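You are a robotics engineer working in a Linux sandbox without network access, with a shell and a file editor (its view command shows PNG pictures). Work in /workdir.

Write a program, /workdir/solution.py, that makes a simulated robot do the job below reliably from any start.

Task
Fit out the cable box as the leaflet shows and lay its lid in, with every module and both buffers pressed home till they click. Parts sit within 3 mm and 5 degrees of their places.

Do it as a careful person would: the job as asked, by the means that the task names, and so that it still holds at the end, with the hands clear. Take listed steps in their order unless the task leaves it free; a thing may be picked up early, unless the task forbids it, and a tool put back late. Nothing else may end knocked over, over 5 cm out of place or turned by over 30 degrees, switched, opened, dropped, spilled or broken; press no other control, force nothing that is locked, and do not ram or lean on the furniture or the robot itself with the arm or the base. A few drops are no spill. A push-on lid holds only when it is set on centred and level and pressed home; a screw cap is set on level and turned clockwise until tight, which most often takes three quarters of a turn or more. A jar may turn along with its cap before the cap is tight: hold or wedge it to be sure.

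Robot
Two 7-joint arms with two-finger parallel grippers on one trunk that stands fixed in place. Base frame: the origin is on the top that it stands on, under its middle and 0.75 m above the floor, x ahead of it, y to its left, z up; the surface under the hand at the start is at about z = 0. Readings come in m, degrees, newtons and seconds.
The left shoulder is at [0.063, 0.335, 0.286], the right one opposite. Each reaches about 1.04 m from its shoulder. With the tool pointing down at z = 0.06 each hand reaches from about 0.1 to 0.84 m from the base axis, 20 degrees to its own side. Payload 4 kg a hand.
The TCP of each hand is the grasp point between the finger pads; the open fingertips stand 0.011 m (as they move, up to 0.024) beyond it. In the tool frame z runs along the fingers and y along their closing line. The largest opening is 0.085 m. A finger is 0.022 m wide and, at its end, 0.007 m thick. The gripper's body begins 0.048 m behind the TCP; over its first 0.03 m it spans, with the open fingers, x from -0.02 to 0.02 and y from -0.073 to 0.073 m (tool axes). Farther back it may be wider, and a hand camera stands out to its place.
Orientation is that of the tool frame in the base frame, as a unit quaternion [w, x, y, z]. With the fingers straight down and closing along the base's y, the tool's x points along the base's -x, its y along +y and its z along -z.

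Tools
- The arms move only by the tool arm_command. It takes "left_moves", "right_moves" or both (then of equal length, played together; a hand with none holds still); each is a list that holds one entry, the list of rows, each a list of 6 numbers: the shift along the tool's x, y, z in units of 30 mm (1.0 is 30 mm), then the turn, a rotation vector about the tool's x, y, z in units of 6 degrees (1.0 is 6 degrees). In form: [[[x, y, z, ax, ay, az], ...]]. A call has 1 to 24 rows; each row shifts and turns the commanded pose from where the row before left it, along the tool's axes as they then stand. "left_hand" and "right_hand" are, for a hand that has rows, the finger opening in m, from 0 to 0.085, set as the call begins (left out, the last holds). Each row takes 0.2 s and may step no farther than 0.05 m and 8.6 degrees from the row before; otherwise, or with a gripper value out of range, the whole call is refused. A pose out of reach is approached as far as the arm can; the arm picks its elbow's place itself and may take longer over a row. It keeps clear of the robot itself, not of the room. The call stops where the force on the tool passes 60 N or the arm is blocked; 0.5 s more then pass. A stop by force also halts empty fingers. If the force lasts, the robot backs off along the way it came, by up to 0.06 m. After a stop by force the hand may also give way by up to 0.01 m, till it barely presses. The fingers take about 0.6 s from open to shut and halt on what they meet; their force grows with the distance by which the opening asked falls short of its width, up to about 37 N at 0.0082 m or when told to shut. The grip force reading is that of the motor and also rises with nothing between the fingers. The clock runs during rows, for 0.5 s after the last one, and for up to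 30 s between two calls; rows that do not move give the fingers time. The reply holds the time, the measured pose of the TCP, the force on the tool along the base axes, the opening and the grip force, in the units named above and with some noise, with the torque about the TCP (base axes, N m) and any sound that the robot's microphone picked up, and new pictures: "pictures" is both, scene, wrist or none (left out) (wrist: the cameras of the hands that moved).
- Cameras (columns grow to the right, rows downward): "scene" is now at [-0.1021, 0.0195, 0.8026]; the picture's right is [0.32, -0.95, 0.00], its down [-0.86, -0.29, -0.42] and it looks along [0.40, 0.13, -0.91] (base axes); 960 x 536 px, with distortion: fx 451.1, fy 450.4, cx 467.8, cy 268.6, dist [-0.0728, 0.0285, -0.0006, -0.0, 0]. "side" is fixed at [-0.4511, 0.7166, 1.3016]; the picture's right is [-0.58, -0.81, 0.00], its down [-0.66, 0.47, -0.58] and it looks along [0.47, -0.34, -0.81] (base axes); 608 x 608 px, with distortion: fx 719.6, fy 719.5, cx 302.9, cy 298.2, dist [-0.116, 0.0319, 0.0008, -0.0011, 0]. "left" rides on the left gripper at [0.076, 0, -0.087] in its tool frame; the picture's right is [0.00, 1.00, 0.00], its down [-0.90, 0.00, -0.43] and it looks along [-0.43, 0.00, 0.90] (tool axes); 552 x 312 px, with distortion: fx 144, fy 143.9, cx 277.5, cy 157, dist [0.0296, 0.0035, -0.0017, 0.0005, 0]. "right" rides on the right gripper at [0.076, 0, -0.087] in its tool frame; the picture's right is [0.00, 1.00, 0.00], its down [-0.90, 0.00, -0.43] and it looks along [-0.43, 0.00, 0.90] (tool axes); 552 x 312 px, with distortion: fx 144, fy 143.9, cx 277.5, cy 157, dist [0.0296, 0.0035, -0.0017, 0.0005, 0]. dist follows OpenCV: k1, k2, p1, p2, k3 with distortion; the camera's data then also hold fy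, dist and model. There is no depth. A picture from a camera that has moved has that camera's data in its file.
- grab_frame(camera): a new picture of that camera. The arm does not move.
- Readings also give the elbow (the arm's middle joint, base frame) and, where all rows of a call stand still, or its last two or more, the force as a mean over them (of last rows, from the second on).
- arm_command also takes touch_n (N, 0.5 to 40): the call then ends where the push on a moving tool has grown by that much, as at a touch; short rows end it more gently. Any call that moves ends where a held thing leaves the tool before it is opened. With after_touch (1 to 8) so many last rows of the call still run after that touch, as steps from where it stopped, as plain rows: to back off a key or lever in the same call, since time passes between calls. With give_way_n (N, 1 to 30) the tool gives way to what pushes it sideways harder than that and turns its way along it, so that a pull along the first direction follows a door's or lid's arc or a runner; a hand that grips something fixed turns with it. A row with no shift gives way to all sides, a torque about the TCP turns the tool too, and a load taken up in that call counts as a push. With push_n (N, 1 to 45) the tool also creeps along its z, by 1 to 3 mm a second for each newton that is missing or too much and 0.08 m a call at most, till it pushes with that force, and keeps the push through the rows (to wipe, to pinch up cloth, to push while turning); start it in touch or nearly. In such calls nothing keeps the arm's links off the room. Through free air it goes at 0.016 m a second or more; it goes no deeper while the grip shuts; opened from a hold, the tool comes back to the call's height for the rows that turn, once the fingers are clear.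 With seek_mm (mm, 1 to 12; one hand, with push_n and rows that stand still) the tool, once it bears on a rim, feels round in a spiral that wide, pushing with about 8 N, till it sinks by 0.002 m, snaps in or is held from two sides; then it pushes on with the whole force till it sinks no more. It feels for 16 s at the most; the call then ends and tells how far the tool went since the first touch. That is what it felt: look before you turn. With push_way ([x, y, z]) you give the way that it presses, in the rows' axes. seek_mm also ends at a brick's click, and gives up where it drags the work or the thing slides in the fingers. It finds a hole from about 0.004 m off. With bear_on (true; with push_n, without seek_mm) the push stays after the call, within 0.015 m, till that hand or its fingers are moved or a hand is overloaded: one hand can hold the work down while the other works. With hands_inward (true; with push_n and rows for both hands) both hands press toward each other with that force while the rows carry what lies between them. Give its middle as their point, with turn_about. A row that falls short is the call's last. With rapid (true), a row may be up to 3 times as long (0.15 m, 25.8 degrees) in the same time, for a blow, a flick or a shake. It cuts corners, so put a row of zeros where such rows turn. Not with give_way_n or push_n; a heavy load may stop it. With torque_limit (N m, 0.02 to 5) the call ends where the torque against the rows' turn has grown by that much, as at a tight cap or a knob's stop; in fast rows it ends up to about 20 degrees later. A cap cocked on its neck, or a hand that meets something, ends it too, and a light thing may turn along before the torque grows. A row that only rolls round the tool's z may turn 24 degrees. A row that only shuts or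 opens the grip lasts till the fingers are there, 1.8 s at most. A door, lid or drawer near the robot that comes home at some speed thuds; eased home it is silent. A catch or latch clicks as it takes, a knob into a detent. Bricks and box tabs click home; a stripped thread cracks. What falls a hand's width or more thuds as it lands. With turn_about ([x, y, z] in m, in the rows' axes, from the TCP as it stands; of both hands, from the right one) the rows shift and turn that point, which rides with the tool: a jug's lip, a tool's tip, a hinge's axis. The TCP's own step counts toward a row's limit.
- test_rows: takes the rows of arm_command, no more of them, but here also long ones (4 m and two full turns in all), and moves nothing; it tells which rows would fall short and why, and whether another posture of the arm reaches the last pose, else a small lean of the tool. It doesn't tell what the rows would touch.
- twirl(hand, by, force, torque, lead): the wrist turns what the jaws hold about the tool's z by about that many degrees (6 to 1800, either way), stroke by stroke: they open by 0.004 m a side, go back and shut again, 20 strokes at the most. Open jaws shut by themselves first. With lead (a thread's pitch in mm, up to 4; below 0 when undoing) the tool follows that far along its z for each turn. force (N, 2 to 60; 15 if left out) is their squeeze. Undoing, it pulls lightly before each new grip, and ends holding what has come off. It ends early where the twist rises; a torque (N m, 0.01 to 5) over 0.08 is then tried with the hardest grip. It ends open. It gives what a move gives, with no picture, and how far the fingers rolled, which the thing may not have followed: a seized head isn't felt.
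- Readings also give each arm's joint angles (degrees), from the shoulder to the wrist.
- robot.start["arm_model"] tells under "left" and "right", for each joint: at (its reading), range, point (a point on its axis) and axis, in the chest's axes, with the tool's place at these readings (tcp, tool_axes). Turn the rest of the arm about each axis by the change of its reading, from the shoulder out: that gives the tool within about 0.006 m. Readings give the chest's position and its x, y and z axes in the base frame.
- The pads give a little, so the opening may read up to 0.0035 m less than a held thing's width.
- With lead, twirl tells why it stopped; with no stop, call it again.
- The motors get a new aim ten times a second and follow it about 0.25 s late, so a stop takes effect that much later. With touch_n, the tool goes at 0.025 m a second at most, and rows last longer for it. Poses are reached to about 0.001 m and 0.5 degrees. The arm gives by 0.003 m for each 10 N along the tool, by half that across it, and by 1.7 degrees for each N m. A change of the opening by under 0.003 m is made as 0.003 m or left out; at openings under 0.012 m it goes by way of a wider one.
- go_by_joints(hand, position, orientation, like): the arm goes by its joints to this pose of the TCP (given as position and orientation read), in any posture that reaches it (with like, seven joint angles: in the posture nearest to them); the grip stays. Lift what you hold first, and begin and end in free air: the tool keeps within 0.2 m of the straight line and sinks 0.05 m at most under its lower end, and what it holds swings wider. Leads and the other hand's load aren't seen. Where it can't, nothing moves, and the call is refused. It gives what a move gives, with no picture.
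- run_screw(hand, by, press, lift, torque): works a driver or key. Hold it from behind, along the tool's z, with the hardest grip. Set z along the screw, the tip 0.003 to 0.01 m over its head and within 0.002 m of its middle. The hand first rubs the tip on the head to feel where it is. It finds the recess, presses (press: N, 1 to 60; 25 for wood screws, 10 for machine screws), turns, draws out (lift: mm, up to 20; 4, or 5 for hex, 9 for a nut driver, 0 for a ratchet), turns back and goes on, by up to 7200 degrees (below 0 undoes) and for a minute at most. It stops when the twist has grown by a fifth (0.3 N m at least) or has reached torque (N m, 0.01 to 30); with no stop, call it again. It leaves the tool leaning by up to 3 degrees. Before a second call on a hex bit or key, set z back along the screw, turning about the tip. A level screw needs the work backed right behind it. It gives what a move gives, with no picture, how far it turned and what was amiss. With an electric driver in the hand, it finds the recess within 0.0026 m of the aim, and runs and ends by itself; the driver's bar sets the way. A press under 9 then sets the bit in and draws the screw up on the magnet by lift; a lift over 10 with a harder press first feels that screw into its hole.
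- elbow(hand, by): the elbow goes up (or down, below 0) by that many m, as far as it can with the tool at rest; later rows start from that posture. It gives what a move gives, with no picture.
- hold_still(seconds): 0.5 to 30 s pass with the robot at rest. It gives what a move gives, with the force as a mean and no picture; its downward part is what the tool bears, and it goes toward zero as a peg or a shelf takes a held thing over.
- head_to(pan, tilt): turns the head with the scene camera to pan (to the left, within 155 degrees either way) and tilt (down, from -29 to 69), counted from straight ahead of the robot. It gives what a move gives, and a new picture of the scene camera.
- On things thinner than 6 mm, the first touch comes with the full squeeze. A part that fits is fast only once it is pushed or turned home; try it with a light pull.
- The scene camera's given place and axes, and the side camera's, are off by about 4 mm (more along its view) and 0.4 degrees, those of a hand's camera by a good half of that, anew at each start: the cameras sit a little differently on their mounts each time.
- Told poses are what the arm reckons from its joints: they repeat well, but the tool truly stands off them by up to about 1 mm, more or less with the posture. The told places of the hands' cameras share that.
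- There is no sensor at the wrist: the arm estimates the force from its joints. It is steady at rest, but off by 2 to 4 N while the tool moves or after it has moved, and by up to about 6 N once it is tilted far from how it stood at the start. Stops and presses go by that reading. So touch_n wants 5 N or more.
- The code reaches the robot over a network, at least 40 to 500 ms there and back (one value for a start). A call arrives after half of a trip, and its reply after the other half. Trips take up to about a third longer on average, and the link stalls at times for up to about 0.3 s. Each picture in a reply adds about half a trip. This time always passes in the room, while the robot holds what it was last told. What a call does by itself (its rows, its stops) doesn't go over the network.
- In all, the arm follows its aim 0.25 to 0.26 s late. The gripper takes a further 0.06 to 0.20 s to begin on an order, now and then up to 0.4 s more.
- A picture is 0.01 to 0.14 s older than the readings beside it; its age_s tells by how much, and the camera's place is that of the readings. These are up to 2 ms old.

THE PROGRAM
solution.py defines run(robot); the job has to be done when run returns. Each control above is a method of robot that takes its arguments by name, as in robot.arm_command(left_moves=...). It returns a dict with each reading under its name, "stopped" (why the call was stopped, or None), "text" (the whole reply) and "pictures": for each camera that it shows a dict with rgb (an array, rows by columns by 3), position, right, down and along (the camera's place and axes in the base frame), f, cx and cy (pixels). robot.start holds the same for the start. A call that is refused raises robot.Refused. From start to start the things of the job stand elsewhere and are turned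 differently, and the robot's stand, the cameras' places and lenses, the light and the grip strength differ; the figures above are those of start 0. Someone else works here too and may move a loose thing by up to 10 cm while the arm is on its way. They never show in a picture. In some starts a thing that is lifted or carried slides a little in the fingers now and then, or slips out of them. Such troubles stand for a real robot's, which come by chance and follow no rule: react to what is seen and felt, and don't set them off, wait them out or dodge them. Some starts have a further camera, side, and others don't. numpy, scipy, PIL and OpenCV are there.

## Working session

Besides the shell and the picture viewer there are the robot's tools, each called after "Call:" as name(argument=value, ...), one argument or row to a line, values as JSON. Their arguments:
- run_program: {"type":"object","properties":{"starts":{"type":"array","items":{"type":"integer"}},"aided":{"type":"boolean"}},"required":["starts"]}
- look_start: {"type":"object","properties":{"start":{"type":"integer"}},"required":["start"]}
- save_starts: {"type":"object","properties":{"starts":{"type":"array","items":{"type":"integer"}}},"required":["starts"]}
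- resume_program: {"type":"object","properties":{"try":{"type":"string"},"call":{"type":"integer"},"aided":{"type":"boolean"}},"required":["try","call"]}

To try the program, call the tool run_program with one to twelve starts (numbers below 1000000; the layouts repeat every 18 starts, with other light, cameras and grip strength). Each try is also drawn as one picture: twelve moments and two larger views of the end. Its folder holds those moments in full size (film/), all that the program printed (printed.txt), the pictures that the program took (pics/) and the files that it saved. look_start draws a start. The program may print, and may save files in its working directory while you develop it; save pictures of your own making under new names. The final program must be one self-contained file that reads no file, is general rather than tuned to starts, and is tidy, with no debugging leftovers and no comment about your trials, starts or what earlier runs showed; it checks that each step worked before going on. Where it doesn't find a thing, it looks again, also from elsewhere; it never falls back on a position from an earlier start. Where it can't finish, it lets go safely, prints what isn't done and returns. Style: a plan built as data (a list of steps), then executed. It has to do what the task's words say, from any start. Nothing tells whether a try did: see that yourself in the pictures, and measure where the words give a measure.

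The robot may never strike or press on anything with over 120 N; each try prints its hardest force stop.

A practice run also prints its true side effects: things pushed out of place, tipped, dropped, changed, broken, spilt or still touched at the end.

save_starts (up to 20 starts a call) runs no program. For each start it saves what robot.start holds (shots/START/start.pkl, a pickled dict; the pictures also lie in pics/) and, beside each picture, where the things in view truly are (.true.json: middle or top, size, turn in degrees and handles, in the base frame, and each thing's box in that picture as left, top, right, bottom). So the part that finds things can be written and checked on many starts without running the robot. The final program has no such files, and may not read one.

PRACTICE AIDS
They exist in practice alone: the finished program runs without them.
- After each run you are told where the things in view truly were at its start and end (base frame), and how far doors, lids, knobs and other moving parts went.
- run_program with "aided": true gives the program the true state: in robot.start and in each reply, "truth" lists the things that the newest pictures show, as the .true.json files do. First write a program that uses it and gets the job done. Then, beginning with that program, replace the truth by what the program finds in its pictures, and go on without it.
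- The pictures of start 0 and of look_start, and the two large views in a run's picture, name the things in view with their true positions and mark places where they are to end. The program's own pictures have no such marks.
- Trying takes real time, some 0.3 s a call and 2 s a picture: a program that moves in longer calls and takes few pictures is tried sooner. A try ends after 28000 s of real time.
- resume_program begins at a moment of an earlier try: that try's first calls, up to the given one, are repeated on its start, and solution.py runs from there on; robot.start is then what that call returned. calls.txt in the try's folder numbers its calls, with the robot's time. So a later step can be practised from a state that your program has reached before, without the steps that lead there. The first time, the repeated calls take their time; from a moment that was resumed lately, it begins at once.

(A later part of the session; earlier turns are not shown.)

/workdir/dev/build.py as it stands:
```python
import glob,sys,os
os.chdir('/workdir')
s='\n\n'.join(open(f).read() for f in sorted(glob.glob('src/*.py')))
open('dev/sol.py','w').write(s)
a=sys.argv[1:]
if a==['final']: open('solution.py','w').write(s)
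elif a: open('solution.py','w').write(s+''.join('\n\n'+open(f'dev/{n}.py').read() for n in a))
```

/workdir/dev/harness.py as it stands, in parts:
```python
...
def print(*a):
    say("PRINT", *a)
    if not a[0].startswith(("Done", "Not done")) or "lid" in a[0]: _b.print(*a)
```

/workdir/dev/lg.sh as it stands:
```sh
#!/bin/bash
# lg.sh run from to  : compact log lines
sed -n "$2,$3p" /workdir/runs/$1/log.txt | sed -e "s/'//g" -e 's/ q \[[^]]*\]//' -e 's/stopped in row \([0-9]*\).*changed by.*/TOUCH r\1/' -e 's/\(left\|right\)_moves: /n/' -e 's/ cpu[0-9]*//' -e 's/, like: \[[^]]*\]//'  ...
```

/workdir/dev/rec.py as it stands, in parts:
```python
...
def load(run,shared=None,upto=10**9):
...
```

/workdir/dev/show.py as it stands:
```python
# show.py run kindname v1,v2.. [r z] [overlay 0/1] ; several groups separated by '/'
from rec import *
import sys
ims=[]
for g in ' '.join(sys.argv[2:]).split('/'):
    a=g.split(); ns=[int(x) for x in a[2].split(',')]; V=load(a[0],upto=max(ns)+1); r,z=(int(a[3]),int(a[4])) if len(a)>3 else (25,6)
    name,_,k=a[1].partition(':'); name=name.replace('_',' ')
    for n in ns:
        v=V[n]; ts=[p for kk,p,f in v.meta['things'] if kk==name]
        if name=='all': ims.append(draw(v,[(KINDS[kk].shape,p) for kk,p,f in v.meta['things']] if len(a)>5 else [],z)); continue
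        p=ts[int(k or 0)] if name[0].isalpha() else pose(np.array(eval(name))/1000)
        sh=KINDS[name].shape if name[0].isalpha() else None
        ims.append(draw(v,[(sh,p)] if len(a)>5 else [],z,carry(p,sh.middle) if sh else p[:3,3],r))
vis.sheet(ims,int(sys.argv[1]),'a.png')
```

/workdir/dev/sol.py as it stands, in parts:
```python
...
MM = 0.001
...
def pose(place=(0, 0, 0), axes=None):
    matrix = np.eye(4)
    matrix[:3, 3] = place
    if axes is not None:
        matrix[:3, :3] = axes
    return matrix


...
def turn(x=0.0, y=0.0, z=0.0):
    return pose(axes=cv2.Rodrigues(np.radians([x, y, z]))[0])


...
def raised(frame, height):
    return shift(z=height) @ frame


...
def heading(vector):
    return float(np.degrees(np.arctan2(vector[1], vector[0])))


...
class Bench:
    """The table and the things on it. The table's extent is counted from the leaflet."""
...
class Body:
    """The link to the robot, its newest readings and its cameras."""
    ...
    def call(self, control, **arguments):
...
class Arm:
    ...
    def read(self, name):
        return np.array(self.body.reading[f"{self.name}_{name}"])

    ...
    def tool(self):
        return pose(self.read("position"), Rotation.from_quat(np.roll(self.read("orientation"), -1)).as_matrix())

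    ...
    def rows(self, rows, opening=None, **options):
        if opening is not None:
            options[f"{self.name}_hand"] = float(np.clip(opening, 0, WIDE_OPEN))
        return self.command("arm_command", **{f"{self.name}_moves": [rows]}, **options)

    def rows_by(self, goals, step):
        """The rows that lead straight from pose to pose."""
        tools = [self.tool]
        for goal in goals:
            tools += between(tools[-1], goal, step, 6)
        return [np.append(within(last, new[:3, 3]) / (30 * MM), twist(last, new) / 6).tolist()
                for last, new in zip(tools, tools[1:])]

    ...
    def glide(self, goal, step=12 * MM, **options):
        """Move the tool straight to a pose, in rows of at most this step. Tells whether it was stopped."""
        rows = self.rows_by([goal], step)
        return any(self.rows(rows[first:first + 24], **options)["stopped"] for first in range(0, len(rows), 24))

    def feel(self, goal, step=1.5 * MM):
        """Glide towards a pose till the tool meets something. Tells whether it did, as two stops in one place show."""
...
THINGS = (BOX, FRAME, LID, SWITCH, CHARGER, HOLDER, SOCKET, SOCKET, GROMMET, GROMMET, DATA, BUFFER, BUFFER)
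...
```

Call:
run_program(
  starts=[18,20,23,24,29,30],
)

```text
start 18: the program ran to its end; ended at 1191 s after 562 calls; force stops 0; side effects: none; picture: runs/018_start18/film.png
truly, at the start (base frame, m): cable box middle [0.196, 0.121, 0.029], turned -90.0 degrees; cord grommet middle [0.369, 0.629, 0.015], turned 25.0 degrees; cord grommet middle [-0.009, 0.312, 0.015], turned 19.0 degrees; flap frame middle [0.349, 0.358, 0.011], turned -89.0 degrees; flap lid middle [0.366, -0.05, 0.009], turned -89.0 degrees; switch module middle [0.166, -0.104, 0.016], turned 101.0 degrees; socket module middle [0.267, -0.087, 0.016], turned -129.0 degrees; socket module middle [0.189, -0.295, 0.016], turned 66.0 degrees; charger module middle [0.144, -0.212, 0.016], turned -127.0 degrees; data module middle [0.049, 0.156, 0.016], turned 176.0 degrees; lid buffer middle [0.183, 0.325, 0.006], turned 153.0 degrees; lid buffer middle [0.102, 0.149, 0.006], turned -176.0 degrees; cable box leaflet middle [0.544, 0.168, 0.132], turned -87.0 degrees; buffer holder middle [0.222, 0.426, 0.006], turned -89.0 degrees
truly, at the end (base frame, m): cable box middle [0.196, 0.121, 0.029], turned -90.0 degrees; cord grommet middle [0.195, -0.037, 0.043], turned -91.0 degrees; cord grommet middle [0.196, 0.28, 0.043], turned -90.0 degrees; flap frame middle [0.196, 0.121, 0.054], turned -90.0 degrees; flap lid middle [0.206, 0.12, 0.07], turned -90.0 degrees; switch module middle [0.208, 0.231, 0.024], turned 89.0 degrees; socket module middle [0.208, 0.176, 0.025], turned -90.0 degrees; socket module middle [0.208, 0.121, 0.025], turned -90.0 degrees; charger module middle [0.207, 0.066, 0.025], turned 89.0 degrees; lid buffer middle [0.16, -0.009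, 0.052], turned 30.0 degrees
While trying to click the switch into bay 1: the fingers did not close on the switch as they should.
While trying to slide a grommet into the left notch: there is no clear way for the arm.
While trying to slide a grommet into the left notch: there is no clear way for the arm.
Done: slide a grommet into the left notch.
Done: slide a grommet into the right notch.
Done: lay the lid into the frame.

start 20: the program ran to its end; ended at 2335 s after 883 calls; force stops 1, the hardest at 60 N; side effects: none; picture: runs/018_start20/film.png
truly, at the start (base frame, m): cable box middle [0.322, -0.23, 0.029], turned -40.0 degrees; cord grommet middle [0.157, -0.33, 0.015], turned -23.0 degrees; cord grommet middle [0.246, -0.357, 0.015], turned 135.0 degrees; flap frame middle [0.289, 0.04, 0.011], turned -42.0 degrees; flap lid middle [0.589, -0.169, 0.009], turned -37.0 degrees; switch module middle [0.497, -0.516, 0.016], turned -103.0 degrees; socket module middle [0.67, -0.397, 0.016], turned 11.0 degrees; socket module middle [0.515, -0.368, 0.016], turned 87.0 degrees; charger module middle [0.584, -0.438, 0.016], turned -152.0 degrees; data module middle [0.347, -0.471, 0.016], turned -63.0 degrees; lid buffer middle [0.145, -0.254, 0.006], turned 79.0 degrees; lid buffer middle [-0.027, -0.106, 0.006], turned 83.0 degrees; cable box leaflet middle [0.552, 0.087, 0.132], turned -40.0 degrees; buffer holder middle [0.147, 0.013, 0.006], turned -40.0 degrees
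truly, at the end (base frame, m): cable box middle [0.323, -0.23, 0.029], turned -40.0 degrees; cord grommet middle [0.202, -0.127, 0.043], turned -40.0 degrees; cord grommet middle [0.443, -0.333, 0.043], turned 140.0 degrees; flap frame middle [0.323, -0.23, 0.054], turned -40.0 degrees; flap lid middle [0.33, -0.222, 0.07], turned -40.0 degrees; lid buffer middle [0.201, -0.172, 0.052], turned 117.0 degrees; lid buffer middle [0.399, -0.341, 0.052], turned 89.0 degrees
While trying to click the switch into bay 1: the switch does not go in.
While trying to click the switch into bay 1: the switch does not go in.
While trying to click the data module into bay 5: the data module does not go in.
While trying to click the data module into bay 5: the data module does not go in.
While trying to click the data module into bay 5: the data module does not go in.
Done: slide a grommet into the left notch.
Done: slide a grommet into the right notch.
Done: lay the lid into the frame.

start 23: the program ran to its end; ended at 443 s after 182 calls; force stops 0; side effects: none; picture: runs/018_start23/film.png
truly, at the start (base frame, m): cable box middle [0.29, -0.154, 0.022], turned -51.0 degrees; cord grommet middle [-0.114, 0.155, 0.008], turned 59.0 degrees; cord grommet middle [-0.182, 0.0, 0.008], turned 10.0 degrees; flap frame middle [0.288, 0.089, 0.004], turned -50.0 degrees; flap lid middle [0.507, -0.202, 0.002], turned -51.0 degrees; switch module middle [0.42, -0.457, 0.01], turned 147.0 degrees; socket module middle [0.546, -0.535, 0.01], turned 98.0 degrees; socket module middle [0.19, -0.324, 0.01], turned -11.0 degrees; charger module middle [0.521, -0.426, 0.01], turned -177.0 degrees; data module middle [0.19, -0.223, 0.01], turned -57.0 degrees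; lid buffer middle [0.104, -0.097, 0.0], turned 91.0 degrees; lid buffer middle [0.046, -0.091, 0.0], turned 128.0 degrees; cable box leaflet middle [0.552, 0.065, 0.126], turned -49.0 degrees
truly, at the end (base frame, m): cable box middle [0.299, -0.153, 0.022], turned -51.0 degrees; cord grommet middle [-0.114, 0.155, 0.008], turned 59.0 degrees; cord grommet middle [-0.182, 0.0, 0.008], turned 10.0 degrees; flap frame middle [0.288, 0.089, 0.004], turned -50.0 degrees; flap lid middle [0.507, -0.202, 0.002], turned -51.0 degrees; switch module middle [0.24, -0.059, 0.018], turned -52.0 degrees; socket module middle [0.546, -0.535, 0.01], turned 98.0 degrees; socket module middle [0.274, -0.102, 0.018], turned -51.0 degrees; charger module middle [0.521, -0.426, 0.01], turned -177.0 degrees; data module middle [0.19, -0.223, 0.01], turned -57.0 degrees; lid buffer middle [0.104, -0.097, 0.0], turned 91.0 degrees; lid buffer middle [0.046, -0.091, 0.0], turned 128.0 degrees
While trying to click a socket into bay 2: no hand can get at the socket.
While trying to click a socket into bay 2: no hand can get at the socket.
While trying to click a socket into bay 2: no hand can get at the socket.
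While trying to click a socket into bay 2: no hand can get at the socket.
While trying to click a socket into bay 2: no hand can get at the socket.
While trying to click a socket into bay 2: no hand can get at the socket.
While trying to click a socket into bay 2: no hand can get at the socket.
While trying to click a socket into bay 2: no hand can get at the socket.
While trying to click a socket into bay 2: no hand can get at the socket.
Stopped: the socket is not in its seat.
Not done: slide a grommet into the left notch.
Not done: slide a grommet into the right notch.
Not done: lay the lid into the frame.

start 24: the program ran to its end; ended at 1539 s after 613 calls; force stops 1, the hardest at 60 N; side effects: none; picture: runs/018_start24/film.png
truly, at the start (base frame, m): cable box middle [0.249, -0.17, 0.02], turned -42.0 degrees; cord grommet middle [-0.193, 0.083, 0.006], turned 141.0 degrees; cord grommet middle [-0.092, -0.244, 0.006], turned -44.0 degrees; flap frame middle [0.206, 0.084, 0.002], turned -41.0 degrees; flap lid middle [0.453, -0.18, 0.0], turned -43.0 degrees; switch module middle [0.555, -0.484, 0.008], turned 50.0 degrees; socket module middle [0.224, -0.36, 0.008], turned -97.0 degrees; socket module middle [0.312, -0.441, 0.008], turned 91.0 degrees; charger module middle [0.45, -0.365, 0.008], turned 162.0 degrees; data module middle [0.472, -0.537, 0.008], turned 54.0 degrees; lid buffer middle [-0.016, -0.097, -0.003], turned 38.0 degrees; lid buffer middle [0.073, -0.223, -0.003], turned -172.0 degrees; cable box leaflet middle [0.496, 0.086, 0.123], turned -42.0 degrees
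truly, at the end (base frame, m): cable box middle [0.247, -0.167, 0.02], turned -43.0 degrees; cord grommet middle [0.363, -0.274, 0.034], turned 137.0 degrees; cord grommet middle [0.13, -0.059, 0.034], turned -43.0 degrees; flap frame middle [0.354, 0.029, 0.084], turned 51.0 degrees; flap lid middle [0.459, -0.173, 0.0], turned -46.0 degrees; switch module middle [0.174, -0.083, 0.016], turned 137.0 degrees; socket module middle [0.214, -0.121, 0.016], turned -43.0 degrees; socket module middle [0.255, -0.158, 0.017], turned 137.0 degrees; charger module middle [0.295, -0.195, 0.016], turned 137.0 degrees; data module middle [0.336, -0.232, 0.016], turned -42.0 degrees; lid buffer middle [-0.016, -0.097, -0.003], turned 38.0 degrees; lid buffer middle [0.312, -0.079, 0.016], turned 124.0 degrees
Done: slide a grommet into the left notch.
Done: slide a grommet into the right notch.
While trying to click a buffer into the left hole: the box is not where it was.
Stopped: the frame is not to be found.
Not done: lay the lid into the frame.

start 29: the program ran to its end; ended at 940 s after 396 calls; force stops 0; side effects: none; picture: runs/018_start29/film.png
truly, at the start (base frame, m): cable box middle [0.257, -0.128, 0.02], turned -56.0 degrees; cord grommet middle [0.155, 0.372, 0.006], turned 43.0 degrees; cord grommet middle [0.094, 0.062, 0.006], turned 58.0 degrees; flap frame middle [0.291, 0.103, 0.002], turned -50.0 degrees; flap lid middle [0.522, -0.169, 0.0], turned -52.0 degrees; switch module middle [0.607, -0.387, 0.008], turned 132.0 degrees; socket module middle [0.376, -0.317, 0.008], turned -31.0 degrees; socket module middle [0.337, -0.562, 0.008], turned -8.0 degrees; charger module middle [0.203, -0.337, 0.008], turned -64.0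 degrees; data module middle [0.36, -0.44, 0.008], turned 10.0 degrees; lid buffer middle [0.057, -0.185, -0.002], turned -126.0 degrees; lid buffer middle [0.041, 0.081, -0.002], turned -118.0 degrees; cable box leaflet middle [0.522, 0.126, 0.124], turned -49.0 degrees
truly, at the end (base frame, m): cable box middle [0.265, -0.123, 0.02], turned -56.0 degrees; cord grommet middle [0.155, 0.372, 0.006], turned 43.0 degrees; cord grommet middle [0.094, 0.062, 0.006], turned 58.0 degrees; flap frame middle [0.291, 0.103, 0.002], turned -50.0 degrees; flap lid middle [0.522, -0.169, 0.0], turned -52.0 degrees; switch module middle [0.213, -0.025, 0.016], turned 124.0 degrees; socket module middle [0.244, -0.07, 0.017], turned 124.0 degrees; socket module middle [0.275, -0.116, 0.016], turned 124.0 degrees; charger module middle [0.306, -0.162, 0.017], turned -56.0 degrees; data module middle [0.36, -0.44, 0.008], turned 10.0 degrees; lid buffer middle [0.057, -0.185, -0.002], turned -126.0 degrees; lid buffer middle [0.041, 0.081, -0.002], turned -118.0 degrees
Stopped: the charger is not in its seat.
Not done: slide a grommet into the left notch.
Not done: slide a grommet into the right notch.
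Not done: lay the lid into the frame.

start 30: the program ran to its end; ended at 7353 s after 2847 calls; force stops 1, the hardest at 63 N; side effects: none; picture: runs/018_start30/film.png
truly, at the start (base frame, m): cable box middle [0.3, -0.291, 0.022], turned 38.0 degrees; cord grommet middle [-0.158, 0.151, 0.008], turned 80.0 degrees; cord grommet middle [0.252, -0.101, 0.008], turned 4.0 degrees; flap frame middle [0.222, 0.09, 0.004], turned -37.0 degrees; flap lid middle [0.581, -0.171, 0.002], turned -44.0 degrees; switch module middle [0.528, -0.606, 0.01], turned 118.0 degrees; socket module middle [0.492, -0.309, 0.01], turned -143.0 degrees; socket module middle [0.427, -0.412, 0.01], turned 102.0 degrees; charger module middle [0.404, -0.53, 0.01], turned -82.0 degrees; data module middle [0.606, -0.401, 0.01], turned -26.0 degrees; lid buffer middle [-0.036, -0.07, -0.001], turned -122.0 degrees; lid buffer middle [0.079, -0.245, -0.001], turned 91.0 degrees; cable box leaflet middle [0.516, 0.119, 0.126], turned -39.0 degrees; buffer holder middle [0.114, 0.032, -0.001], turned -39.0 degrees
truly, at the end (base frame, m): cable box middle [0.353, -0.279, 0.022], turned 38.0 degrees; cord grommet middle [0.478, -0.182, 0.036], turned -142.0 degrees; cord grommet middle [0.229, -0.377, 0.036], turned -142.0 degrees; flap frame middle [0.353, -0.28, 0.047], turned 38.0 degrees; flap lid middle [0.581, -0.171, 0.002], turned -44.0 degrees; switch module middle [0.259, -0.338, 0.018], turned -142.0 degrees; socket module middle [0.346, -0.27, 0.018], turned -142.0 degrees; socket module middle [0.303, -0.304, 0.018], turned -141.0 degrees; charger module middle [0.389, -0.236, 0.018], turned 38.0 degrees; data module middle [0.432, -0.202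, 0.018], turned 38.0 degrees; lid buffer middle [0.273, -0.388, 0.045], turned 100.0 degrees; lid buffer middle [0.079, -0.245, -0.001], turned 91.0 degrees
While trying to click the switch into bay 1: the box is not where it was.
While trying to click the switch into bay 1: the switch is not to be found.
Done: slide a grommet into the left notch.
Done: slide a grommet into the right notch.
While trying to click a buffer into the left hole: the buffer is not to be found.
While trying to click a buffer into the right hole: the buffer is not to be found.
While trying to click a buffer into the right hole: the buffer is not to be found.
While trying to click a buffer into the right hole: the buffer is not to be found.
While trying to click a buffer into the right hole: the buffer is not to be found.
While trying to click a buffer into the right hole: the buffer is not to be found.
While trying to click a buffer into the right hole: the buffer is not to be found.
While trying to click a buffer into the right hole: the buffer is not to be found.
While trying to click a buffer into the right hole: the buffer is not to be found.
While trying to click a buffer into the right hole: the buffer is not to be found.
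While trying to click a buffer into the right hole: the buffer is not to be found.
Stopped: the buffer is not in its seat.
Not done: lay the lid into the frame.
```

```bash
cd /workdir; for s in 18 20 23 24 29 30; do echo $s $(stat -c %y runs/018_start$s/state0.pkl runs/018_start$s/log.txt | cut -c12-19); done; n=$(grep -n "did not close" runs/018_start18/log.txt | head -1 | cut -d: -f1); dev/lg.sh 018_start18 $((n-12)) $((n+2)); grep -n "no clear way" runs/018_start18/log.txt;  n=$(grep -n "STEP click the switch" runs/018_start20/log.txt | head -1 | cut -d: -f1); dev/lg.sh 018_start20 $((n-1)) $((n+62))
```

```text
18 04:41:31 04:56:47
20 04:41:24 05:13:44
23 04:41:41 04:45:51
24 04:42:00 05:03:02
29 04:42:56 04:52:24
30 04:44:37 06:14:31

c57 t169 go_ {hand: right} (166.0 -100.1 107.4 -80.0 15.3) F [0.7, -0.8, -1.6] w64.7
c59 t170 arm {n1, pictures: wrist} (165.4 -99.9 107.1 -79.8 15.3) F [0.8, -0.8, -1.5] w64.7 v22
note switch (166.0 -104.5 0.2 -79.6 0.0) sup 0.97 shown 77 score 0.00 ok
c60 t171 arm {n1} (164.9 -101.3 106.8 -79.4 14.6) F [0.7, -0.8, -1.7] w64.7
c61 t174 arm {n12, touch_n: 6} (165.4 -101.1 47.5 -79.7 15.1) F [0.0, -1.4, 2.1] w64.7
c62 t175 arm {n3, touch_n: 6} (165.0 -100.5 40.8 -79.7 15.3) F [0.8, -1.1, 1.2] w64.7
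c63 t177 arm {n1, right_hand: 0.0} (164.9 -100.6 40.8 -79.7 15.3) F [0.8, -1.2, 1.2] w0.0
c64 t178 arm {n1, right_hand: 0.065} (164.9 -100.6 40.8 -79.7 15.3) F [0.8, -1.1, 1.1] w65.1
c65 t180 arm {n2} (164.9 -100.8 47.8 -79.7 15.3) F [1.0, -0.8, -1.7] w65.1
c66 t181 arm {n5} (166.5 -101.1 107.5 -79.6 14.4) F [-0.2, -0.2, -1.7] w65.1
PRINT While trying to click the switch into bay 1: the fingers did not close on the switch as they should.
c67 t182 go_ {hand: right} (165.9 -112.5 84.3 -89.9 19.9) F [0.2, -0.1, 0.2] w65.1
c68 t183 arm {n1, pictures: wrist} (165.9 -112.4 84.6 -89.7 19.8) F [0.3, -0.1, 0.3] w65.1

442:PRINT While trying to slide a grommet into the left notch: there is no clear way for the arm.
467:PRINT While trying to slide a grommet into the left notch: there is no clear way for the arm.

cal h -0.9 {right: [4.16, 0.59, -0.32, -0.02, 0.14, 0.03], left: [0.48, 2.63, -1.8, 0.21, -0.11, -0.26]}
STEP click the switch into bay 1 call 45
c46 t149 go_ {hand: right} (-76.6 -173.2 226.6 -50.6 0.1) F [1.3, 2.0, 2.0] w0.0
c47 t152 go_ {hand: right} (56.3 -122.0 226.4 -90.6 0.2) F [0.8, 0.5, 0.9] w0.0
c48 t155 go_ {hand: right} (338.7 -140.7 178.1 -150.3 0.1) F [2.3, 0.0, 0.1] w0.0
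c49 t158 go_ {hand: right} (471.0 -500.9 76.3 -210.1 0.2) F [2.0, 1.2, 2.1] w0.0
c50 t160 arm {n1, pictures: wrist} (471.1 -500.7 76.6 -210.0 0.1) F [2.0, 1.3, 2.0] w0.0 v18
c51 t165 go_ {hand: right} (496.9 -524.1 83.0 -90.1 20.0) F [1.1, 1.9, 0.8] w0.0
c52 t166 arm {n1, pictures: wrist} (496.8 -524.1 83.1 -90.1 20.0) F [1.2, 1.8, 0.7] w0.0 v19
note switch (496.9 -516.1 -0.9 -103.4 0.0) sup 0.86 shown 145 score 0.70 ok
move switch right SEAT take 0.2 (500.6 -517.0 40.2 -193.4 15.0) op65 give 0.9 (246.7 -147.5 48.2 -129.6 15.0) op57 0.4s
c53 t169 arm {n1, right_hand: 0.065} (496.8 -524.1 83.1 -90.1 20.0) F [1.1, 1.8, 0.8] w64.7
c54 t173 go_ {hand: right} (500.4 -517.1 105.8 -193.7 15.2) F [2.6, -0.5, 3.0] w64.7
c56 t175 arm {n1, pictures: wrist} (500.4 -517.2 106.2 -193.7 15.1) F [1.8, 0.1, 2.8] w64.7 v20
note switch (496.5 -515.8 -0.9 -103.5 0.0) sup 0.90 shown 76 score 0.00 ok
c57 t176 arm {n1} (500.5 -516.1 106.0 -193.7 15.1) F [-0.1, -1.5, 1.2] w64.7
c58 t179 arm {n12, touch_n: 6} (500.4 -517.3 46.6 -193.1 15.2) F [2.0, -0.1, 1.6] w64.7
c59 t181 arm {n3, touch_n: 6} (499.7 -516.4 40.2 -193.6 14.9) F [1.1, -0.2, 0.8] w64.7
c60 t183 arm {n1, right_hand: 0.0} (500.1 -516.6 40.5 -193.6 14.8) F [1.4, 0.5, 1.0] w45.2
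c61 t184 arm {n1} (500.5 -517.5 46.2 -193.6 14.8) F [1.4, 0.6, 0.9] w45.2
c62 t186 arm {n5} (500.1 -516.4 106.3 -193.6 15.1) F [2.7, -1.4, 2.4] w45.2
c63 t190 go_ {hand: right} (246.2 -147.3 130.6 -129.6 15.1) F [1.3, 1.6, 3.4] w45.2
c65 t192 arm {n1, pictures: wrist} (246.9 -147.2 130.1 -129.7 15.1) F [2.4, 2.6, 3.2] w45.2 v21
note switch (244.7 -150.6 89.2 -219.7 0.2) sup 0.72 shown 83 score 0.00 ok
hold [-0.3  0.6 -0.1] [ 0.1  0.1 -0.1]
note box (321.4 -229.6 -0.9 -39.4 0.0) sup 0.83 shown 767 score 0.00 ok
c66 t195 arm {n13, touch_n: 6} (245.9 -147.4 69.4 -129.3 15.1) F [1.0, -0.5, 1.4] w45.2
c67 t197 arm {n1, pictures: wrist} (246.1 -147.1 69.7 -129.3 15.0) F [1.1, -0.3, 1.4] w45.2 v22
note switch (243.4 -150.3 29.1 -219.1 0.4) sup 0.70 shown 90 score 0.00 ok
hold [-0.5  0.2 -0.3] [ 0.1 -0.2 -0.2]
note box (321.2 -230.0 -0.9 -39.3 0.0) sup 0.78 shown 626 score 0.00 ok
c68 t198 arm {n1, touch_n: 6} (245.9 -147.1 69.6 -129.3 14.9) F [0.9, 0.3, 2.2] w45.2
c69 t200 arm {n18, touch_n: 6} (246.3 -147.1 62.4 -129.3 14.9) F [2.6, -0.1, 0.5] w45.2  TOUCH r8
c70 t202 arm {n13, touch_n: 6} (246.2 -147.3 62.4 -129.3 14.9) F [0.4, -0.4, 1.4] w45.2  TOUCH r4
c71 t210 arm {n2, push_n: 10, seek_mm: 4, push_way: [0.256, -0.008, 0.967]} (245.7 -147.3 59.9 -129.6 14.6) F [1.4, -2.0, 3.2] w44.9  stopped in row 2 (right hand): it sa
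c72 t212 arm {n11, touch_n: 6} (245.7 -147.4 60.3 -129.7 14.5) F [2.6, 0.7, 4.0] w44.9  TOUCH r3
c73 t214 arm {n12, touch_n: 6} (245.7 -147.3 59.9 -129.7 14.5) F [-0.4, -0.6, 5.0] w44.9  TOUCH r4
c74 t231 arm {n2, push_n: 10, seek_mm: 4, push_way: [0.25, -0.023, 0.968]} (247.6 -148.1 59.3 -129.9 15.3) F [-9.8, 7.4, 9.7] w44.9   []
c75 t232 arm {n2} (250.5 -150.7 73.1 -129.8 14.3) F [3.5, 0.0, 0.7] w44.9
entered False [ 5.9  0.8 25.3]
c76 t233 arm {n1, pictures: wrist} (250.7 -150.6 72.5 -129.8 14.4) F [1.9, 1.7, 0.8] w44.9 v23
note switch (248.7 -154.2 31.8 -219.6 0.9) sup 0.78 shown 83 score 0.00 ok
hold [-0.6  0.1 -0.3] [ 0.  -0.4 -0.2]
note box (321.5 -230.0 -0.9 -39.4 0.0) sup 0.76 shown 654 score 0.00 ok
c77 t235 arm {n2, touch_n: 6} (246.8 -147.4 70.3 -129.9 14.4) F [3.2, 0.5, 0.4] w44.9
c78 t236 arm {n1, pictures: wrist} (246.9 -147.4 70.4 -129.9 14.4) F [3.3, 0.4, 0.2] w44.9 v24
note switch (244.4 -150.7 29.6 -219.6 0.3) sup 0.77 shown 83 score 0.00 ok
hold [-0.7 -0.  -0.1] [ 0.  -0.6 -0.3]
note box (321.6 -230.0 -0.9 -39.3 0.0) sup 0.76 shown 631 score 0.00 ok
c79 t238 arm {n1, touch_n: 6} (246.9 -147.4 69.3 -129.3 14.9) F [3.3, -1.2, 2.2] w44.9
c80 t240 arm {n17, touch_n: 6} (247.0 -148.0 60.2 -129.3 14.9) F [0.4, 1.6, 4.1] w44.9  TOUCH r10
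c81 t242 arm {n11, touch_n: 6} (247.0 -147.9 59.9 -129.2 14.9) F [1.4, 0.3, 6.0] w44.9  TOUCH r5
c82 t250 arm {n2, push_n: 10, seek_mm: 4, push_way: [0.257, -0.001, 0.966]} (246.3 -147.5 59.8 -129.4 14.4) F [3.5, 0.1, 4.6] w44.9  stopped in row 2 (right hand): it san
c83 t251 arm {n2} (246.6 -147.7 74.9 -129.5 14.4) F [2.0, 1.2, 0.0] w44.9
entered False [-0.1 -0.  27. ]
```

```bash
cd /workdir && grep -v "^   " runs/018_start20/log.txt | grep "move\|entered\|STEP\|misfit\|note box" | sed -e 's/| yaw //g' -e 's/ tilt / /g' | awk '/note box/{b=$3" "$4" "$6; next} {print $0, (/entered/? b:"")}' | cut -c1-150 | head -60; grep -m3 "sank" runs/018_start20/log.txt | cut -c200-420; python - <<'E'
import json,glob
for f in glob.glob('/workdir/shots/2/pics/*scene.true.json'):
    for t in json.load(open(f)):
        if 'box' in str(t)[:60]: print(str(t)[:300])
E
grep -m4 "note box" runs/017_start2/log.txt;  grep  "entered\|move" runs/017_start2/log.txt | head -12 | cut -c1-150
```

```text
STEP click the switch into bay 1 call 45 
 move switch right SEAT take 0.2 (500.6 -517.0 40.2 -193.4 15.0) op65 give 0.9 (246.7 -147.5 48.2 -129.6 15.0) op57 0.4s 
 entered False [ 5.9  0.8 25.3] (321.2 -230.0 -39.3
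 entered False [-0.1 -0.  27. ] (321.6 -230.0 -39.3
 entered False [-0.1 -0.  27.6] (321.8 -230.0 -39.4
 move switch left SEAT take 0.4 (-220.1 -40.3 40.2 -44.9 15.0) op65 give 0.9 (242.0 -153.8 48.2 50.6 15.0) op57 0.4s 
 entered False [-0.2 -0.2 26.2] (322.6 -229.3 -39.6
 entered False [-0.5 -0.4 27. ] (322.2 -229.6 -39.6
 entered False [-0.3 -0.1 26.8] (322.5 -229.4 -39.6
 move switch left SEAT take 0.4 (-221.7 -41.3 40.2 -44.6 15.0) op65 give 1.1 (247.8 -147.1 48.2 -129.6 15.0) op57 0.4s 
 entered False [ 0.2  7.1 21.4] (321.8 -230.9 -39.4
 entered False [-1.1  1.  25.7] (322.1 -229.9 -39.6
 entered True [ 0.1 -0.1  0.7] (321.9 -229.5 -39.9
 misfit switch aside 0.5 high 1.4 askew 1.5 
STEP click a socket into bay 2 call 224 
 move socket right SEAT take 0.3 (513.9 -367.7 40.7 87.5 0.0) op65 give 0.9 (287.3 -184.6 48.7 -220.1 0.0) op57 0.4s 
 entered True [-0.7  0.2  1.4] (321.8 -228.2 -40.0
 misfit socket aside 0.2 high 1.8 askew 1.4 
STEP click a socket into bay 3 call 266 
 move socket right SEAT take 0.1 (670.5 -396.0 40.7 -168.7 0.0) op65 give 0.7 (329.7 -219.5 48.7 -219.9 0.0) op57 0.3s 
 entered False [-0.1  0.1 27.5] (321.9 -228.3 -39.9
 entered True [0.2 0.2 0.2] (322.1 -228.7 -40.0
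 misfit socket aside 0.7 high 1.8 askew 2.5 
STEP click the charger into bay 4 call 311 
 move charger right SEAT take 0.2 (583.5 -436.9 40.7 -151.5 0.0) op65 give 0.5 (372.1 -255.1 48.7 -220.0 0.0) op57 0.3s 
 entered True [-0.3 -0.   0.8] (322.2 -228.7 -40.0
 misfit charger aside 0.8 high -0.0 askew 0.4 
STEP click the data module into bay 5 call 346 
 move data module right SEAT take 0.4 (346.8 -470.8 40.7 -243.0 0.0) op65 give 0.4 (414.1 -290.2 48.7 -220.0 0.0) op57 0.3s 
 entered False [ 0.9 -1.2 25.8] (322.2 -228.7 -40.0
 entered False [ 0.5  0.1 26.5] (322.2 -228.4 -40.1
 entered False [-0.1 -0.  27.3] (322.3 -228.5 -40.1
 move data module right SEAT take 0.1 (-217.6 -43.8 40.7 -45.3 0.0) op65 give 0.7 (414.2 -290.2 48.7 -40.1 0.0) op57 0.4s 
 entered False [ 7.4  0.1 25.7] (323.3 -228.9 -40.0
 entered False [-0.2 -0.2 26.9] (323.8 -229.6 -40.1
 entered False [-0.6 -0.5 26.5] (323.7 -229.4 -40.1
 move data module left SEAT take 0.5 (-220.4 -40.8 40.2 -225.2 15.0) op65 give 0.7 (412.7 -288.7 48.2 -220.1 15.0) op57 0.4s 
 entered False [-0.4  0.6 27. ] (321.6 -230.0 -40.5
 entered False [ 0.4  0.2 27.5] (321.8 -230.0 -40.5
 entered False [-0.4  0.1 27.1] (321.7 -229.9 -40.6
 move data module left SEAT take 0.6 (-218.9 -39.2 40.2 -90.0 15.0) op65 give 1.1 (410.2 -289.9 48.2 -40.6 15.0) op57 0.4s 
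 entered True [0.6 0.1 0.4] (323.1 -230.5 -40.4
 misfit data module aside 1.3 high -0.1 askew 5.9 
 misfit data module aside 0.6 high 1.4 askew 0.6 
STEP slide a grommet into the left notch call 575 
 move grommet left SEAT take 0.9 (160.5 -321.3 35.9 66.9 30.0) op32 give 1.1 (205.8 -122.1 63.9 49.9 30.0) op24 0.6s 
 entered True [-0.2  0.7 -0.4] (322.4 -229.5 -40.4
 misfit grommet aside 0.4 high 1.5 askew 1.4 
STEP slide a grommet into the right notch call 610 
 move grommet right SEAT take 0.9 (251.3 -351.1 35.9 -135.0 30.0) op32 give 0.8 (449.7 -325.8 63.9 -130.4 30.0) op24 0.5s 
 entered True [ 0.1 -0.5  0.1] (321.8 -230.4 -40.2
 misfit grommet aside 0.5 high -0.0 askew 0.2 
STEP set the frame on the box call 646 
 move frame left SEAT take 0.2 (329.1 85.7 27.2 -221.6 0.0) op38 give 0.1 (361.6 -182.9 70.2 -220.2 0.0) op38 0.3s 
 entered True [ 0.7 -0.4  0.2] (322.0 -229.7 -40.5
 misfit frame aside 0.7 high -0.0 askew 0.2 
STEP click a buffer into the left hole call 683 
 move buffer left via (296.4 18.7 5.5 -45.0 90.0) take 1.7 (144.8 -252.2 27.5 -99.4 15.0) op32 give 1.2 (304.7 10.5 27.5 -225.0 15.0) op32 14.6s 
 move buffer right SEAT take 2.9 (310.6 -10.6 21.8 -46.8 60.0) op32 give 1.5 (215.4 -167.5 73.3 -160.3 30.0) op20 4.6s 
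 entered True [-0.4  0.   1. ] (321.9 -230.3 -40.3
.9  stopped in row 2 (right hand): it sank and bears again, or is held from two sides; the commanded pose is now the measured one ['stopped in row 2 (right hand): it sank and bears again, or is held from two sides; the co
.9  stopped in row 2 (right hand): it sank and bears again, or is held from two sides; the commanded pose is now the measured one ['stopped in row 2 (right hand): it sank and bears again, or is held from two sides; the co
4.9  stopped in row 2 (right hand): it sank and bears again, or is held from two sides; the commanded pose is now the measured one ['stopped in row 2 (right hand): it sank and bears again, or is held from two sides; the c
 note box (319.3 -230.3 1.3 | yaw -39.5 tilt 0.0) sup 0.73 shown 2129 score 0.55 ok
 note box (321.4 -229.6 -0.4 | yaw -39.5 tilt 0.0) sup 0.81 shown 762 score 0.00 ok
 note box (321.1 -228.6 -0.4 | yaw -39.4 tilt 0.0) sup 0.69 shown 631 score 0.00 ok
 note box (323.4 -225.0 -0.4 | yaw -38.7 tilt 0.0) sup 0.68 shown 1072 score 0.00 ok
   c9 t20 cpu2 arm {'left_moves': 1, 'pictures': 'wrist'} (319.2 -256.2 170.1 | yaw -225.0 tilt 0.1) q [66, 52, 0, 50, 0, 78, -21] F [1.0, 0.4, -0.2] 
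   c11 t26 cpu2 arm {'left_moves': 1, 'pictures': 'wrist'} (183.3 -138.0 169.8 | yaw 45.0 tilt 0.2) q [73, 31, -3, 91, 2, 58, 58] F [0.0, 0.1, -0.9] w
   c13 t30 cpu2 arm {'left_moves': 1, 'pictures': 'wrist'} (115.2 -79.6 169.8 | yaw 90.0 tilt 0.2) q [82, 23, -1, 105, 0, 52, 7] F [0.2, -0.2, -1.6] w
   c17 t42 cpu2 arm {'left_moves': 1, 'pictures': 'wrist'} (-215.7 89.2 169.7 | yaw -224.8 tilt 0.1) q [136, 18, -3, 113, 1, 49, -95] F [1.4, 0.0, 0.1
   c23 t56 cpu2 arm {'right_moves': 1, 'pictures': 'wrist'} (404.8 -569.0 170.1 | yaw 45.1 tilt 0.3) q [-34, 24, 2, 104, -1, 52, -99] F [1.8, 0.7, -1.
   c25 t61 cpu2 arm {'right_moves': 1, 'pictures': 'wrist'} (590.7 -492.1 169.8 | yaw -225.0 tilt 0.1) q [-17, 40, 0, 75, 0, 66, -28] F [-0.5, -0.1, -
   c27 t64 cpu2 arm {'right_moves': 1, 'pictures': 'wrist'} (709.2 -356.9 169.8 | yaw -225.0 tilt 0.1) q [-2, 54, 1, 46, -1, 80, -42] F [0.4, 1.0, -0.
   c29 t68 cpu2 arm {'right_moves': 1, 'pictures': 'wrist'} (514.4 -306.0 170.0 | yaw -225.0 tilt 0.3) q [3, 28, 1, 97, 0, 56, -48] F [2.5, 1.5, -1.0]
   c31 t72 cpu2 arm {'right_moves': 1, 'pictures': 'wrist'} (233.3 57.3 169.7 | yaw -135.0 tilt 0.2) q [65, 24, -1, 103, 1, 53, -22] F [1.5, 0.9, -0.6
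   c33 t76 cpu2 arm {'right_moves': 1, 'pictures': 'wrist'} (283.4 252.5 169.9 | yaw -135.1 tilt 0.2) q [69, 50, -1, 55, 1, 75, -24] F [0.3, -0.2, -1.
   c36 t82 cpu2 arm {'right_moves': 1, 'pictures': 'wrist'} (38.8 107.1 170.0 | yaw -90.3 tilt 0.2) q [93, 26, 0, 100, 0, 54, -3] F [1.3, 1.0, -1.1] w
   c41 t95 cpu2 arm {'right_moves': 1, 'pictures': 'wrist'} (-138.7 -97.0 170.0 | yaw 44.9 tilt 0.3) q [124, 11, -7, 123, 2, 46, 92] F [1.1, -0.4, -1.
```

```bash
cd /workdir/dev && python show.py 2 018_start20 switch 22,24 70 4 1
```

```text
(no output)
```

View /workdir/dev/a.png

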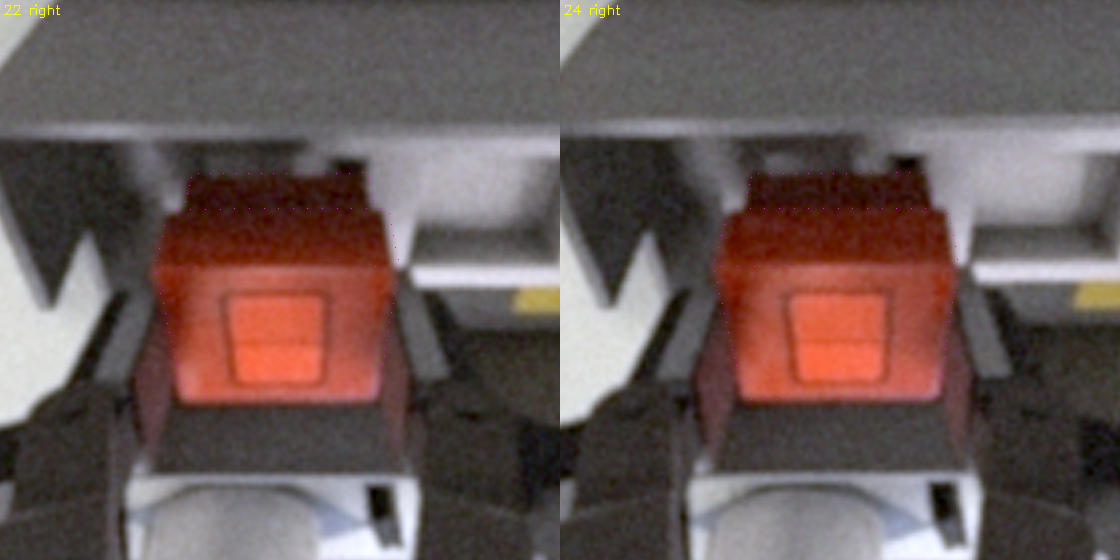

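```bash
cd /workdir && cat > dev/ins.py <<'E'
# ins.py runprefix [name filter] : heights over the seat at each stop in insertions
import re,sys,glob
for f in sorted(glob.glob('/workdir/runs/%s*/log.txt'%sys.argv[1])):
    out=None; print(f.split('/')[-2]); n=0
    for l in open(f):
        m=re.match(r" move (.*?) (left|right) SEAT.*give [\d.]+ \((\S+) (\S+) (\S+) \| yaw (\S+) tilt (\S+)\)",l)
        if m: out=[m.group(1)[:4],'t%.0f'%float(m.group(7))]; z0=float(m.group(5)); on=False; continue
        if out is None: continue
        if l.startswith(' hold'): on=True
        if l.startswith((' misfit','PRINT')) or ' entered True' in l:
            if on and (len(sys.argv)<3 or re.match(sys.argv[2],out[0])) and n<int(sys.argv[3] if len(sys.argv)>3 else 99): print('  ',' '.join(out)[:200],'OK' if 'True' in l else 'FAIL'); n+=1
            out=None; continue
        if ' entered False' in l: out.append('|')
        m=re.search(r"\} \((\S+) (\S+) (\S+) \|",l)
        if on and m and 'stopped' in l or on and m and 'seek' in l:
            t=re.search(r"touch_n': (\d+)",l); out.append(('S' if 'seek' in l else 'P%s:'%t.group(1) if t and t.group(1)!='6' else '')+'%.1f'%(float(m.group(3))-z0)+('*' if 'snap' in l else ''))
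        elif on and 'snap' in l: out.append('*')
E
python dev/ins.py 017 "sw|so|ch|da"; python dev/ins.py 018 "sw|so|ch|da" 10
```

```text
017_start0
   swit t15 5.8 5.3 OK
   sock t0 14.3 8.9 8.3 OK
   sock t15 14.8 14.8 S4.4 4.4 4.4 OK
   char t0 5.8 5.7 OK
   data t0 9.6 7.9 5.8 5.8 OK
017_start2
   swit t15 14.6 14.2 S1.6* 1.6 1.6 OK
   sock t0 14.8 14.6 S10.2 6.7 6.7 OK
   sock t0 11.7 11.3 S5.3 5.4 5.4 OK
   char t0 11.5 11.6 S6.3 6.3 6.3 OK
   data t0 10.3 9.2 9.0 OK
018_start18
   swit t0 9.5 8.4 8.1 * OK
   sock t0 14.2 14.2 S3.5 3.5 3.5 P25:0.2* OK
   sock t15 12.9 8.4 5.8 4.8 4.8 P25:-0.2* OK
   char t0 13.5 8.6 5.9 5.9 P25:0.1* OK
   data t0 5.4 5.4 P25:-0.2* OK
018_start20
   swit t15 14.2 14.2 S11.7 12.1 11.7 S11.1 | 12.0 11.7 S11.6 | 12.0 12.1 S11.8 | FAIL
   swit t15 12.5 12.4 S10.8 12.1 12.2 S11.9 | 12.3 12.1 S11.3 | 14.1 12.4 12.4 S11.5 | FAIL
   swit t15 12.1 12.2 S10.4 11.7 11.8 S10.3 | 14.0 14.1 S10.1 11.7 11.6 S10.8 | 14.1 14.1 S10.1 6.1 6.3 P25:6.0 P40:0.2* OK
   sock t0 11.6 10.9 11.1 S6.0 6.0 6.0 P25:1.2* OK
   sock t0 12.6 12.4 P25:11.9 P40:11.4 S12.3 | 11.6 11.3 S6.4 6.4 6.4 P25:5.4 P40:0.7* OK
   char t0 11.6 11.7 S6.1 6.2 6.2 P25:5.5 P40:0.9* OK
   data t0 11.9 11.8 S10.7 | 12.3 11.9 S10.9 | 11.9 11.9 S11.4 | FAIL
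   data t0 11.7 11.6 S10.4 | 12.4 12.1 S10.2 11.1 11.4 S11.4 | 12.2 11.9 S10.3 11.6 11.5 S10.7 | FAIL
   data t15 12.3 11.9 S10.3 11.8 11.6 S6.7 6.7 6.7 P25:6.5 P40:6.4 | 13.2 13.5 S11.6 11.8 11.6 S10.2 | 12.3 12.2 S11.4 | FAIL
   data t15 11.9 11.9 S6.2 6.2 6.2 P25:5.7 P40:0.1* OK
018_start23
   swit t0 13.8 13.8 S0.0* 0.0 0.0 P25:0.1 P40:0.3 OK
   sock t15 12.1 12.0 S10.6 | 14.5 14.0 S10.1 6.4 6.4 P25:6.0 P40:0.0* OK
018_start24
   swit t0 11.4 8.4 6.3 6.3 P25:0.2* OK
   sock t0 13.3 13.0 S3.9 3.9 4.0 P25:-0.8* OK
   sock t30 9.9 9.7 S3.9 3.9 4.0 P25:0.5 P40:0.4 S0.9 | 12.8 12.8 S4.6 4.6 4.6 P25:0.4 P40:0.5 S0.5* | 10.1 10.0 S4.5 4.6 4.6 P25:0.2* OK
   char t0 5.6 5.6 P25:0.4* OK
   data t0 14.5 11.5 11.4 S6.1 6.1 6.1 P25:1.1* OK
018_start29
   swit t0 3.6 3.4 P25:-0.5* OK
   sock t0 19.0 18.9 S11.2 11.2 11.2 P25:7.5 P40:7.1* OK
   sock t0 14.8 14.9 S3.5 3.5 3.5 P25:1.0* OK
   char t0 6.2 5.5 P25:0.5* OK
   char t0 8.5 6.9 7.0 P25:3.6* OK
   char t0 7.6 7.6 P25:4.9 P40:3.4* OK
   char t0 17.0 3.7* 3.8 P25:3.8 P40:3.6 S3.8 | 9.3 9.3 P25:3.8* OK
018_start30
   swit t30 FAIL
   swit t15 5.2 4.1 4.3 P25:-1.1* OK
   sock t15 8.0 5.6 5.0 P25:-0.7* OK
   sock t0 4.7 4.8 P25:-3.5* OK
   char t0 4.8 4.8 P25:-3.3* OK
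   data t0 5.5 5.5 P25:-2.2* OK
```

```bash
cd /workdir && cat > dev/x_wig.py <<'E'
def run(robot):
    body = Body(robot, Bench(THINGS)); arm = body.arms[1]
    T0 = arm.tool; z0 = 0.0482
    pivot = np.array([243.4, -150.3, 29.1]) * MM
    def at(dx, dy, yaw, dz=0, T=T0): return pose(pivot + np.array([dx, dy, dz]) * MM) @ turn(z=yaw) @ pose(-pivot) @ T
    def h(): return round((arm.tool[2, 3] - z0) * 1e3, 1)
    def st(): return h(), ((arm.tool[:2, 3] - T0[:2, 3]) * 1e3).round(1).tolist(), round(heading(arm.tool[:, 1]) - heading(T0[:, 1]), 1), arm.read("ft_force").tolist(), arm.read("torque").tolist()
    def wiggle(a, r, depth, f):
        T = arm.tool
        goals = [at(r * np.sin(k * np.pi / 6) , r * np.sin(k * np.pi / 4), a * np.sin(k * np.pi / 3), -depth * min(1, k / 12), T) for k in range(1, 25)]
        arm.rows(arm.rows_by(goals, 20 * MM), touch_n=f)
    r = body.call("grab_frame", camera="scene"); _b.print([t for t in r["truth"] if "cable box" in str(t)][0])
    for dx, dy, yaw in ((0, 0, 0), (0, 0, -.7), (0, 0, -1.4), (0, 0, .7), (1, 1, 0), (-1, -1, 0), (1, -1, 0)):
        arm.glide(raised(arm.tool, T0[2, 3] - arm.tool[2, 3]), 4 * MM); arm.glide(at(dx, dy, yaw))
        arm.feel(raised(arm.tool, -20 * MM)); a = st()
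        if h() > 8: wiggle(1.5, 0.8, 5, 22)
        _b.print((dx, dy, yaw), a, "->", st())
    r = body.call("grab_frame", camera="scene"); _b.print([t for t in r["truth"] if "cable box" in str(t)][0])
E
python dev/build.py harness x_wig
```

```text
(no output)
```

Call:
resume_program(
  try="018_start20",
  call=68,
  aided=true,
)

```text
start 20: the program ran to its end; ended at 287 s after 38 calls; force stops 0; side effects: cbox switch is still touched; picture: runs/019_start20/film.png
truly, at the start (base frame, m): cable box middle [0.322, -0.23, 0.029], turned -40.0 degrees; cord grommet middle [0.157, -0.33, 0.015], turned -23.0 degrees; cord grommet middle [0.246, -0.357, 0.015], turned 135.0 degrees; flap frame middle [0.289, 0.04, 0.011], turned -42.0 degrees; flap lid middle [0.589, -0.169, 0.009], turned -37.0 degrees; switch module middle [0.497, -0.516, 0.016], turned -103.0 degrees; socket module middle [0.67, -0.397, 0.016], turned 11.0 degrees; socket module middle [0.515, -0.368, 0.016], turned 87.0 degrees; charger module middle [0.584, -0.438, 0.016], turned -152.0 degrees; data module middle [0.347, -0.471, 0.016], turned -63.0 degrees; lid buffer middle [0.145, -0.254, 0.006], turned 79.0 degrees; lid buffer middle [-0.027, -0.106, 0.006], turned 83.0 degrees; cable box leaflet middle [0.552, 0.087, 0.132], turned -40.0 degrees; buffer holder middle [0.147, 0.013, 0.006], turned -40.0 degrees
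truly, at the end (base frame, m): cable box middle [0.322, -0.23, 0.029], turned -40.0 degrees; cord grommet middle [0.157, -0.33, 0.015], turned -23.0 degrees; cord grommet middle [0.246, -0.357, 0.015], turned 135.0 degrees; flap frame middle [0.289, 0.04, 0.011], turned -42.0 degrees; flap lid middle [0.589, -0.169, 0.009], turned -37.0 degrees; switch module middle [0.245, -0.15, 0.035], turned -40.0 degrees; socket module middle [0.67, -0.397, 0.016], turned 11.0 degrees; socket module middle [0.515, -0.368, 0.016], turned 87.0 degrees; charger module middle [0.584, -0.438, 0.016], turned -152.0 degrees; data module middle [0.347, -0.471, 0.016], turned -63.0 degrees; lid buffer middle [0.145, -0.254, 0.006], turned 79.0 degrees; lid buffer middle [-0.027, -0.106, 0.006], turned 83.0 degrees; buffer holder middle [0.147, 0.013, 0.006], turned -40.0 degrees; cable box leaflet middle [0.552, 0.087, 0.132], turned -40.0 degrees
{'name': 'cable box', 'centre': [0.322, -0.23, 0.029], 'size': [0.32, 0.125, 0.058], 'yaw': -40.0, 'tilt': 0, 'foot_top_z': [0.0, 0.058]}
(0, 0, 0) (np.float64(12.2), [0.5, -0.4], 0.0, [2.9, 0.4, 3.1], [-0.15, 0.23, -0.06]) -> (np.float64(10.0), [0.5, -0.3], -0.2, [1.9, -0.4, 10.6], [-0.38, 0.15, 0.05])
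(0, 0, -0.7) (np.float64(14.6), [0.2, -0.1], -0.6, [2.9, -0.1, 0.8], [0.12, 0.36, -0.13]) -> (np.float64(11.2), [0.4, -0.4], -0.9, [1.7, -0.6, 7.3], [-0.06, 0.28, -0.02])
(0, 0, -1.4) (np.float64(14.5), [0.2, -0.1], -0.9, [1.8, 0.6, 3.6], [0.08, 0.19, -0.02]) -> (np.float64(11.3), [0.4, -0.2], -0.9, [3.0, -1.8, 4.8], [-0.04, 0.21, 0.21])
(0, 0, 0.7) (np.float64(14.6), [0.3, 0.4], 0.9, [2.7, 2.1, 2.7], [-0.21, 0.38, -0.03]) -> (np.float64(11.2), [0.5, 0.1], 0.4, [4.5, -1.5, 4.9], [-0.17, 0.77, -0.45])
(1, 1, 0) (np.float64(14.6), [0.5, 0.7], 0.0, [1.9, -0.4, 2.9], [-0.02, 0.33, -0.1]) -> (np.float64(11.1), [0.2, 0.0], -0.1, [2.1, -3.2, 8.1], [0.03, 0.44, -0.12])
(-1, -1, 0) (np.float64(14.7), [-0.5, -0.4], 0.0, [2.5, 1.0, 1.3], [-0.1, 0.29, -0.15]) -> (np.float64(11.5), [0.0, 0.1], 0.2, [3.5, 2.6, 3.2], [-0.26, 0.13, -0.09])
(1, -1, 0) (np.float64(14.6), [1.3, -0.3], -0.2, [2.4, 0.4, 1.3], [-0.02, 0.38, 0.02]) -> (np.float64(11.4), [0.5, -0.5], -0.4, [-0.5, 0.8, 7.4], [-0.15, 0.24, -0.01])
{'name': 'cable box', 'centre': [0.322, -0.23, 0.029], 'size': [0.32, 0.125, 0.058], 'yaw': -40.0, 'tilt': 0, 'foot_top_z': [0.0, 0.058]}
```

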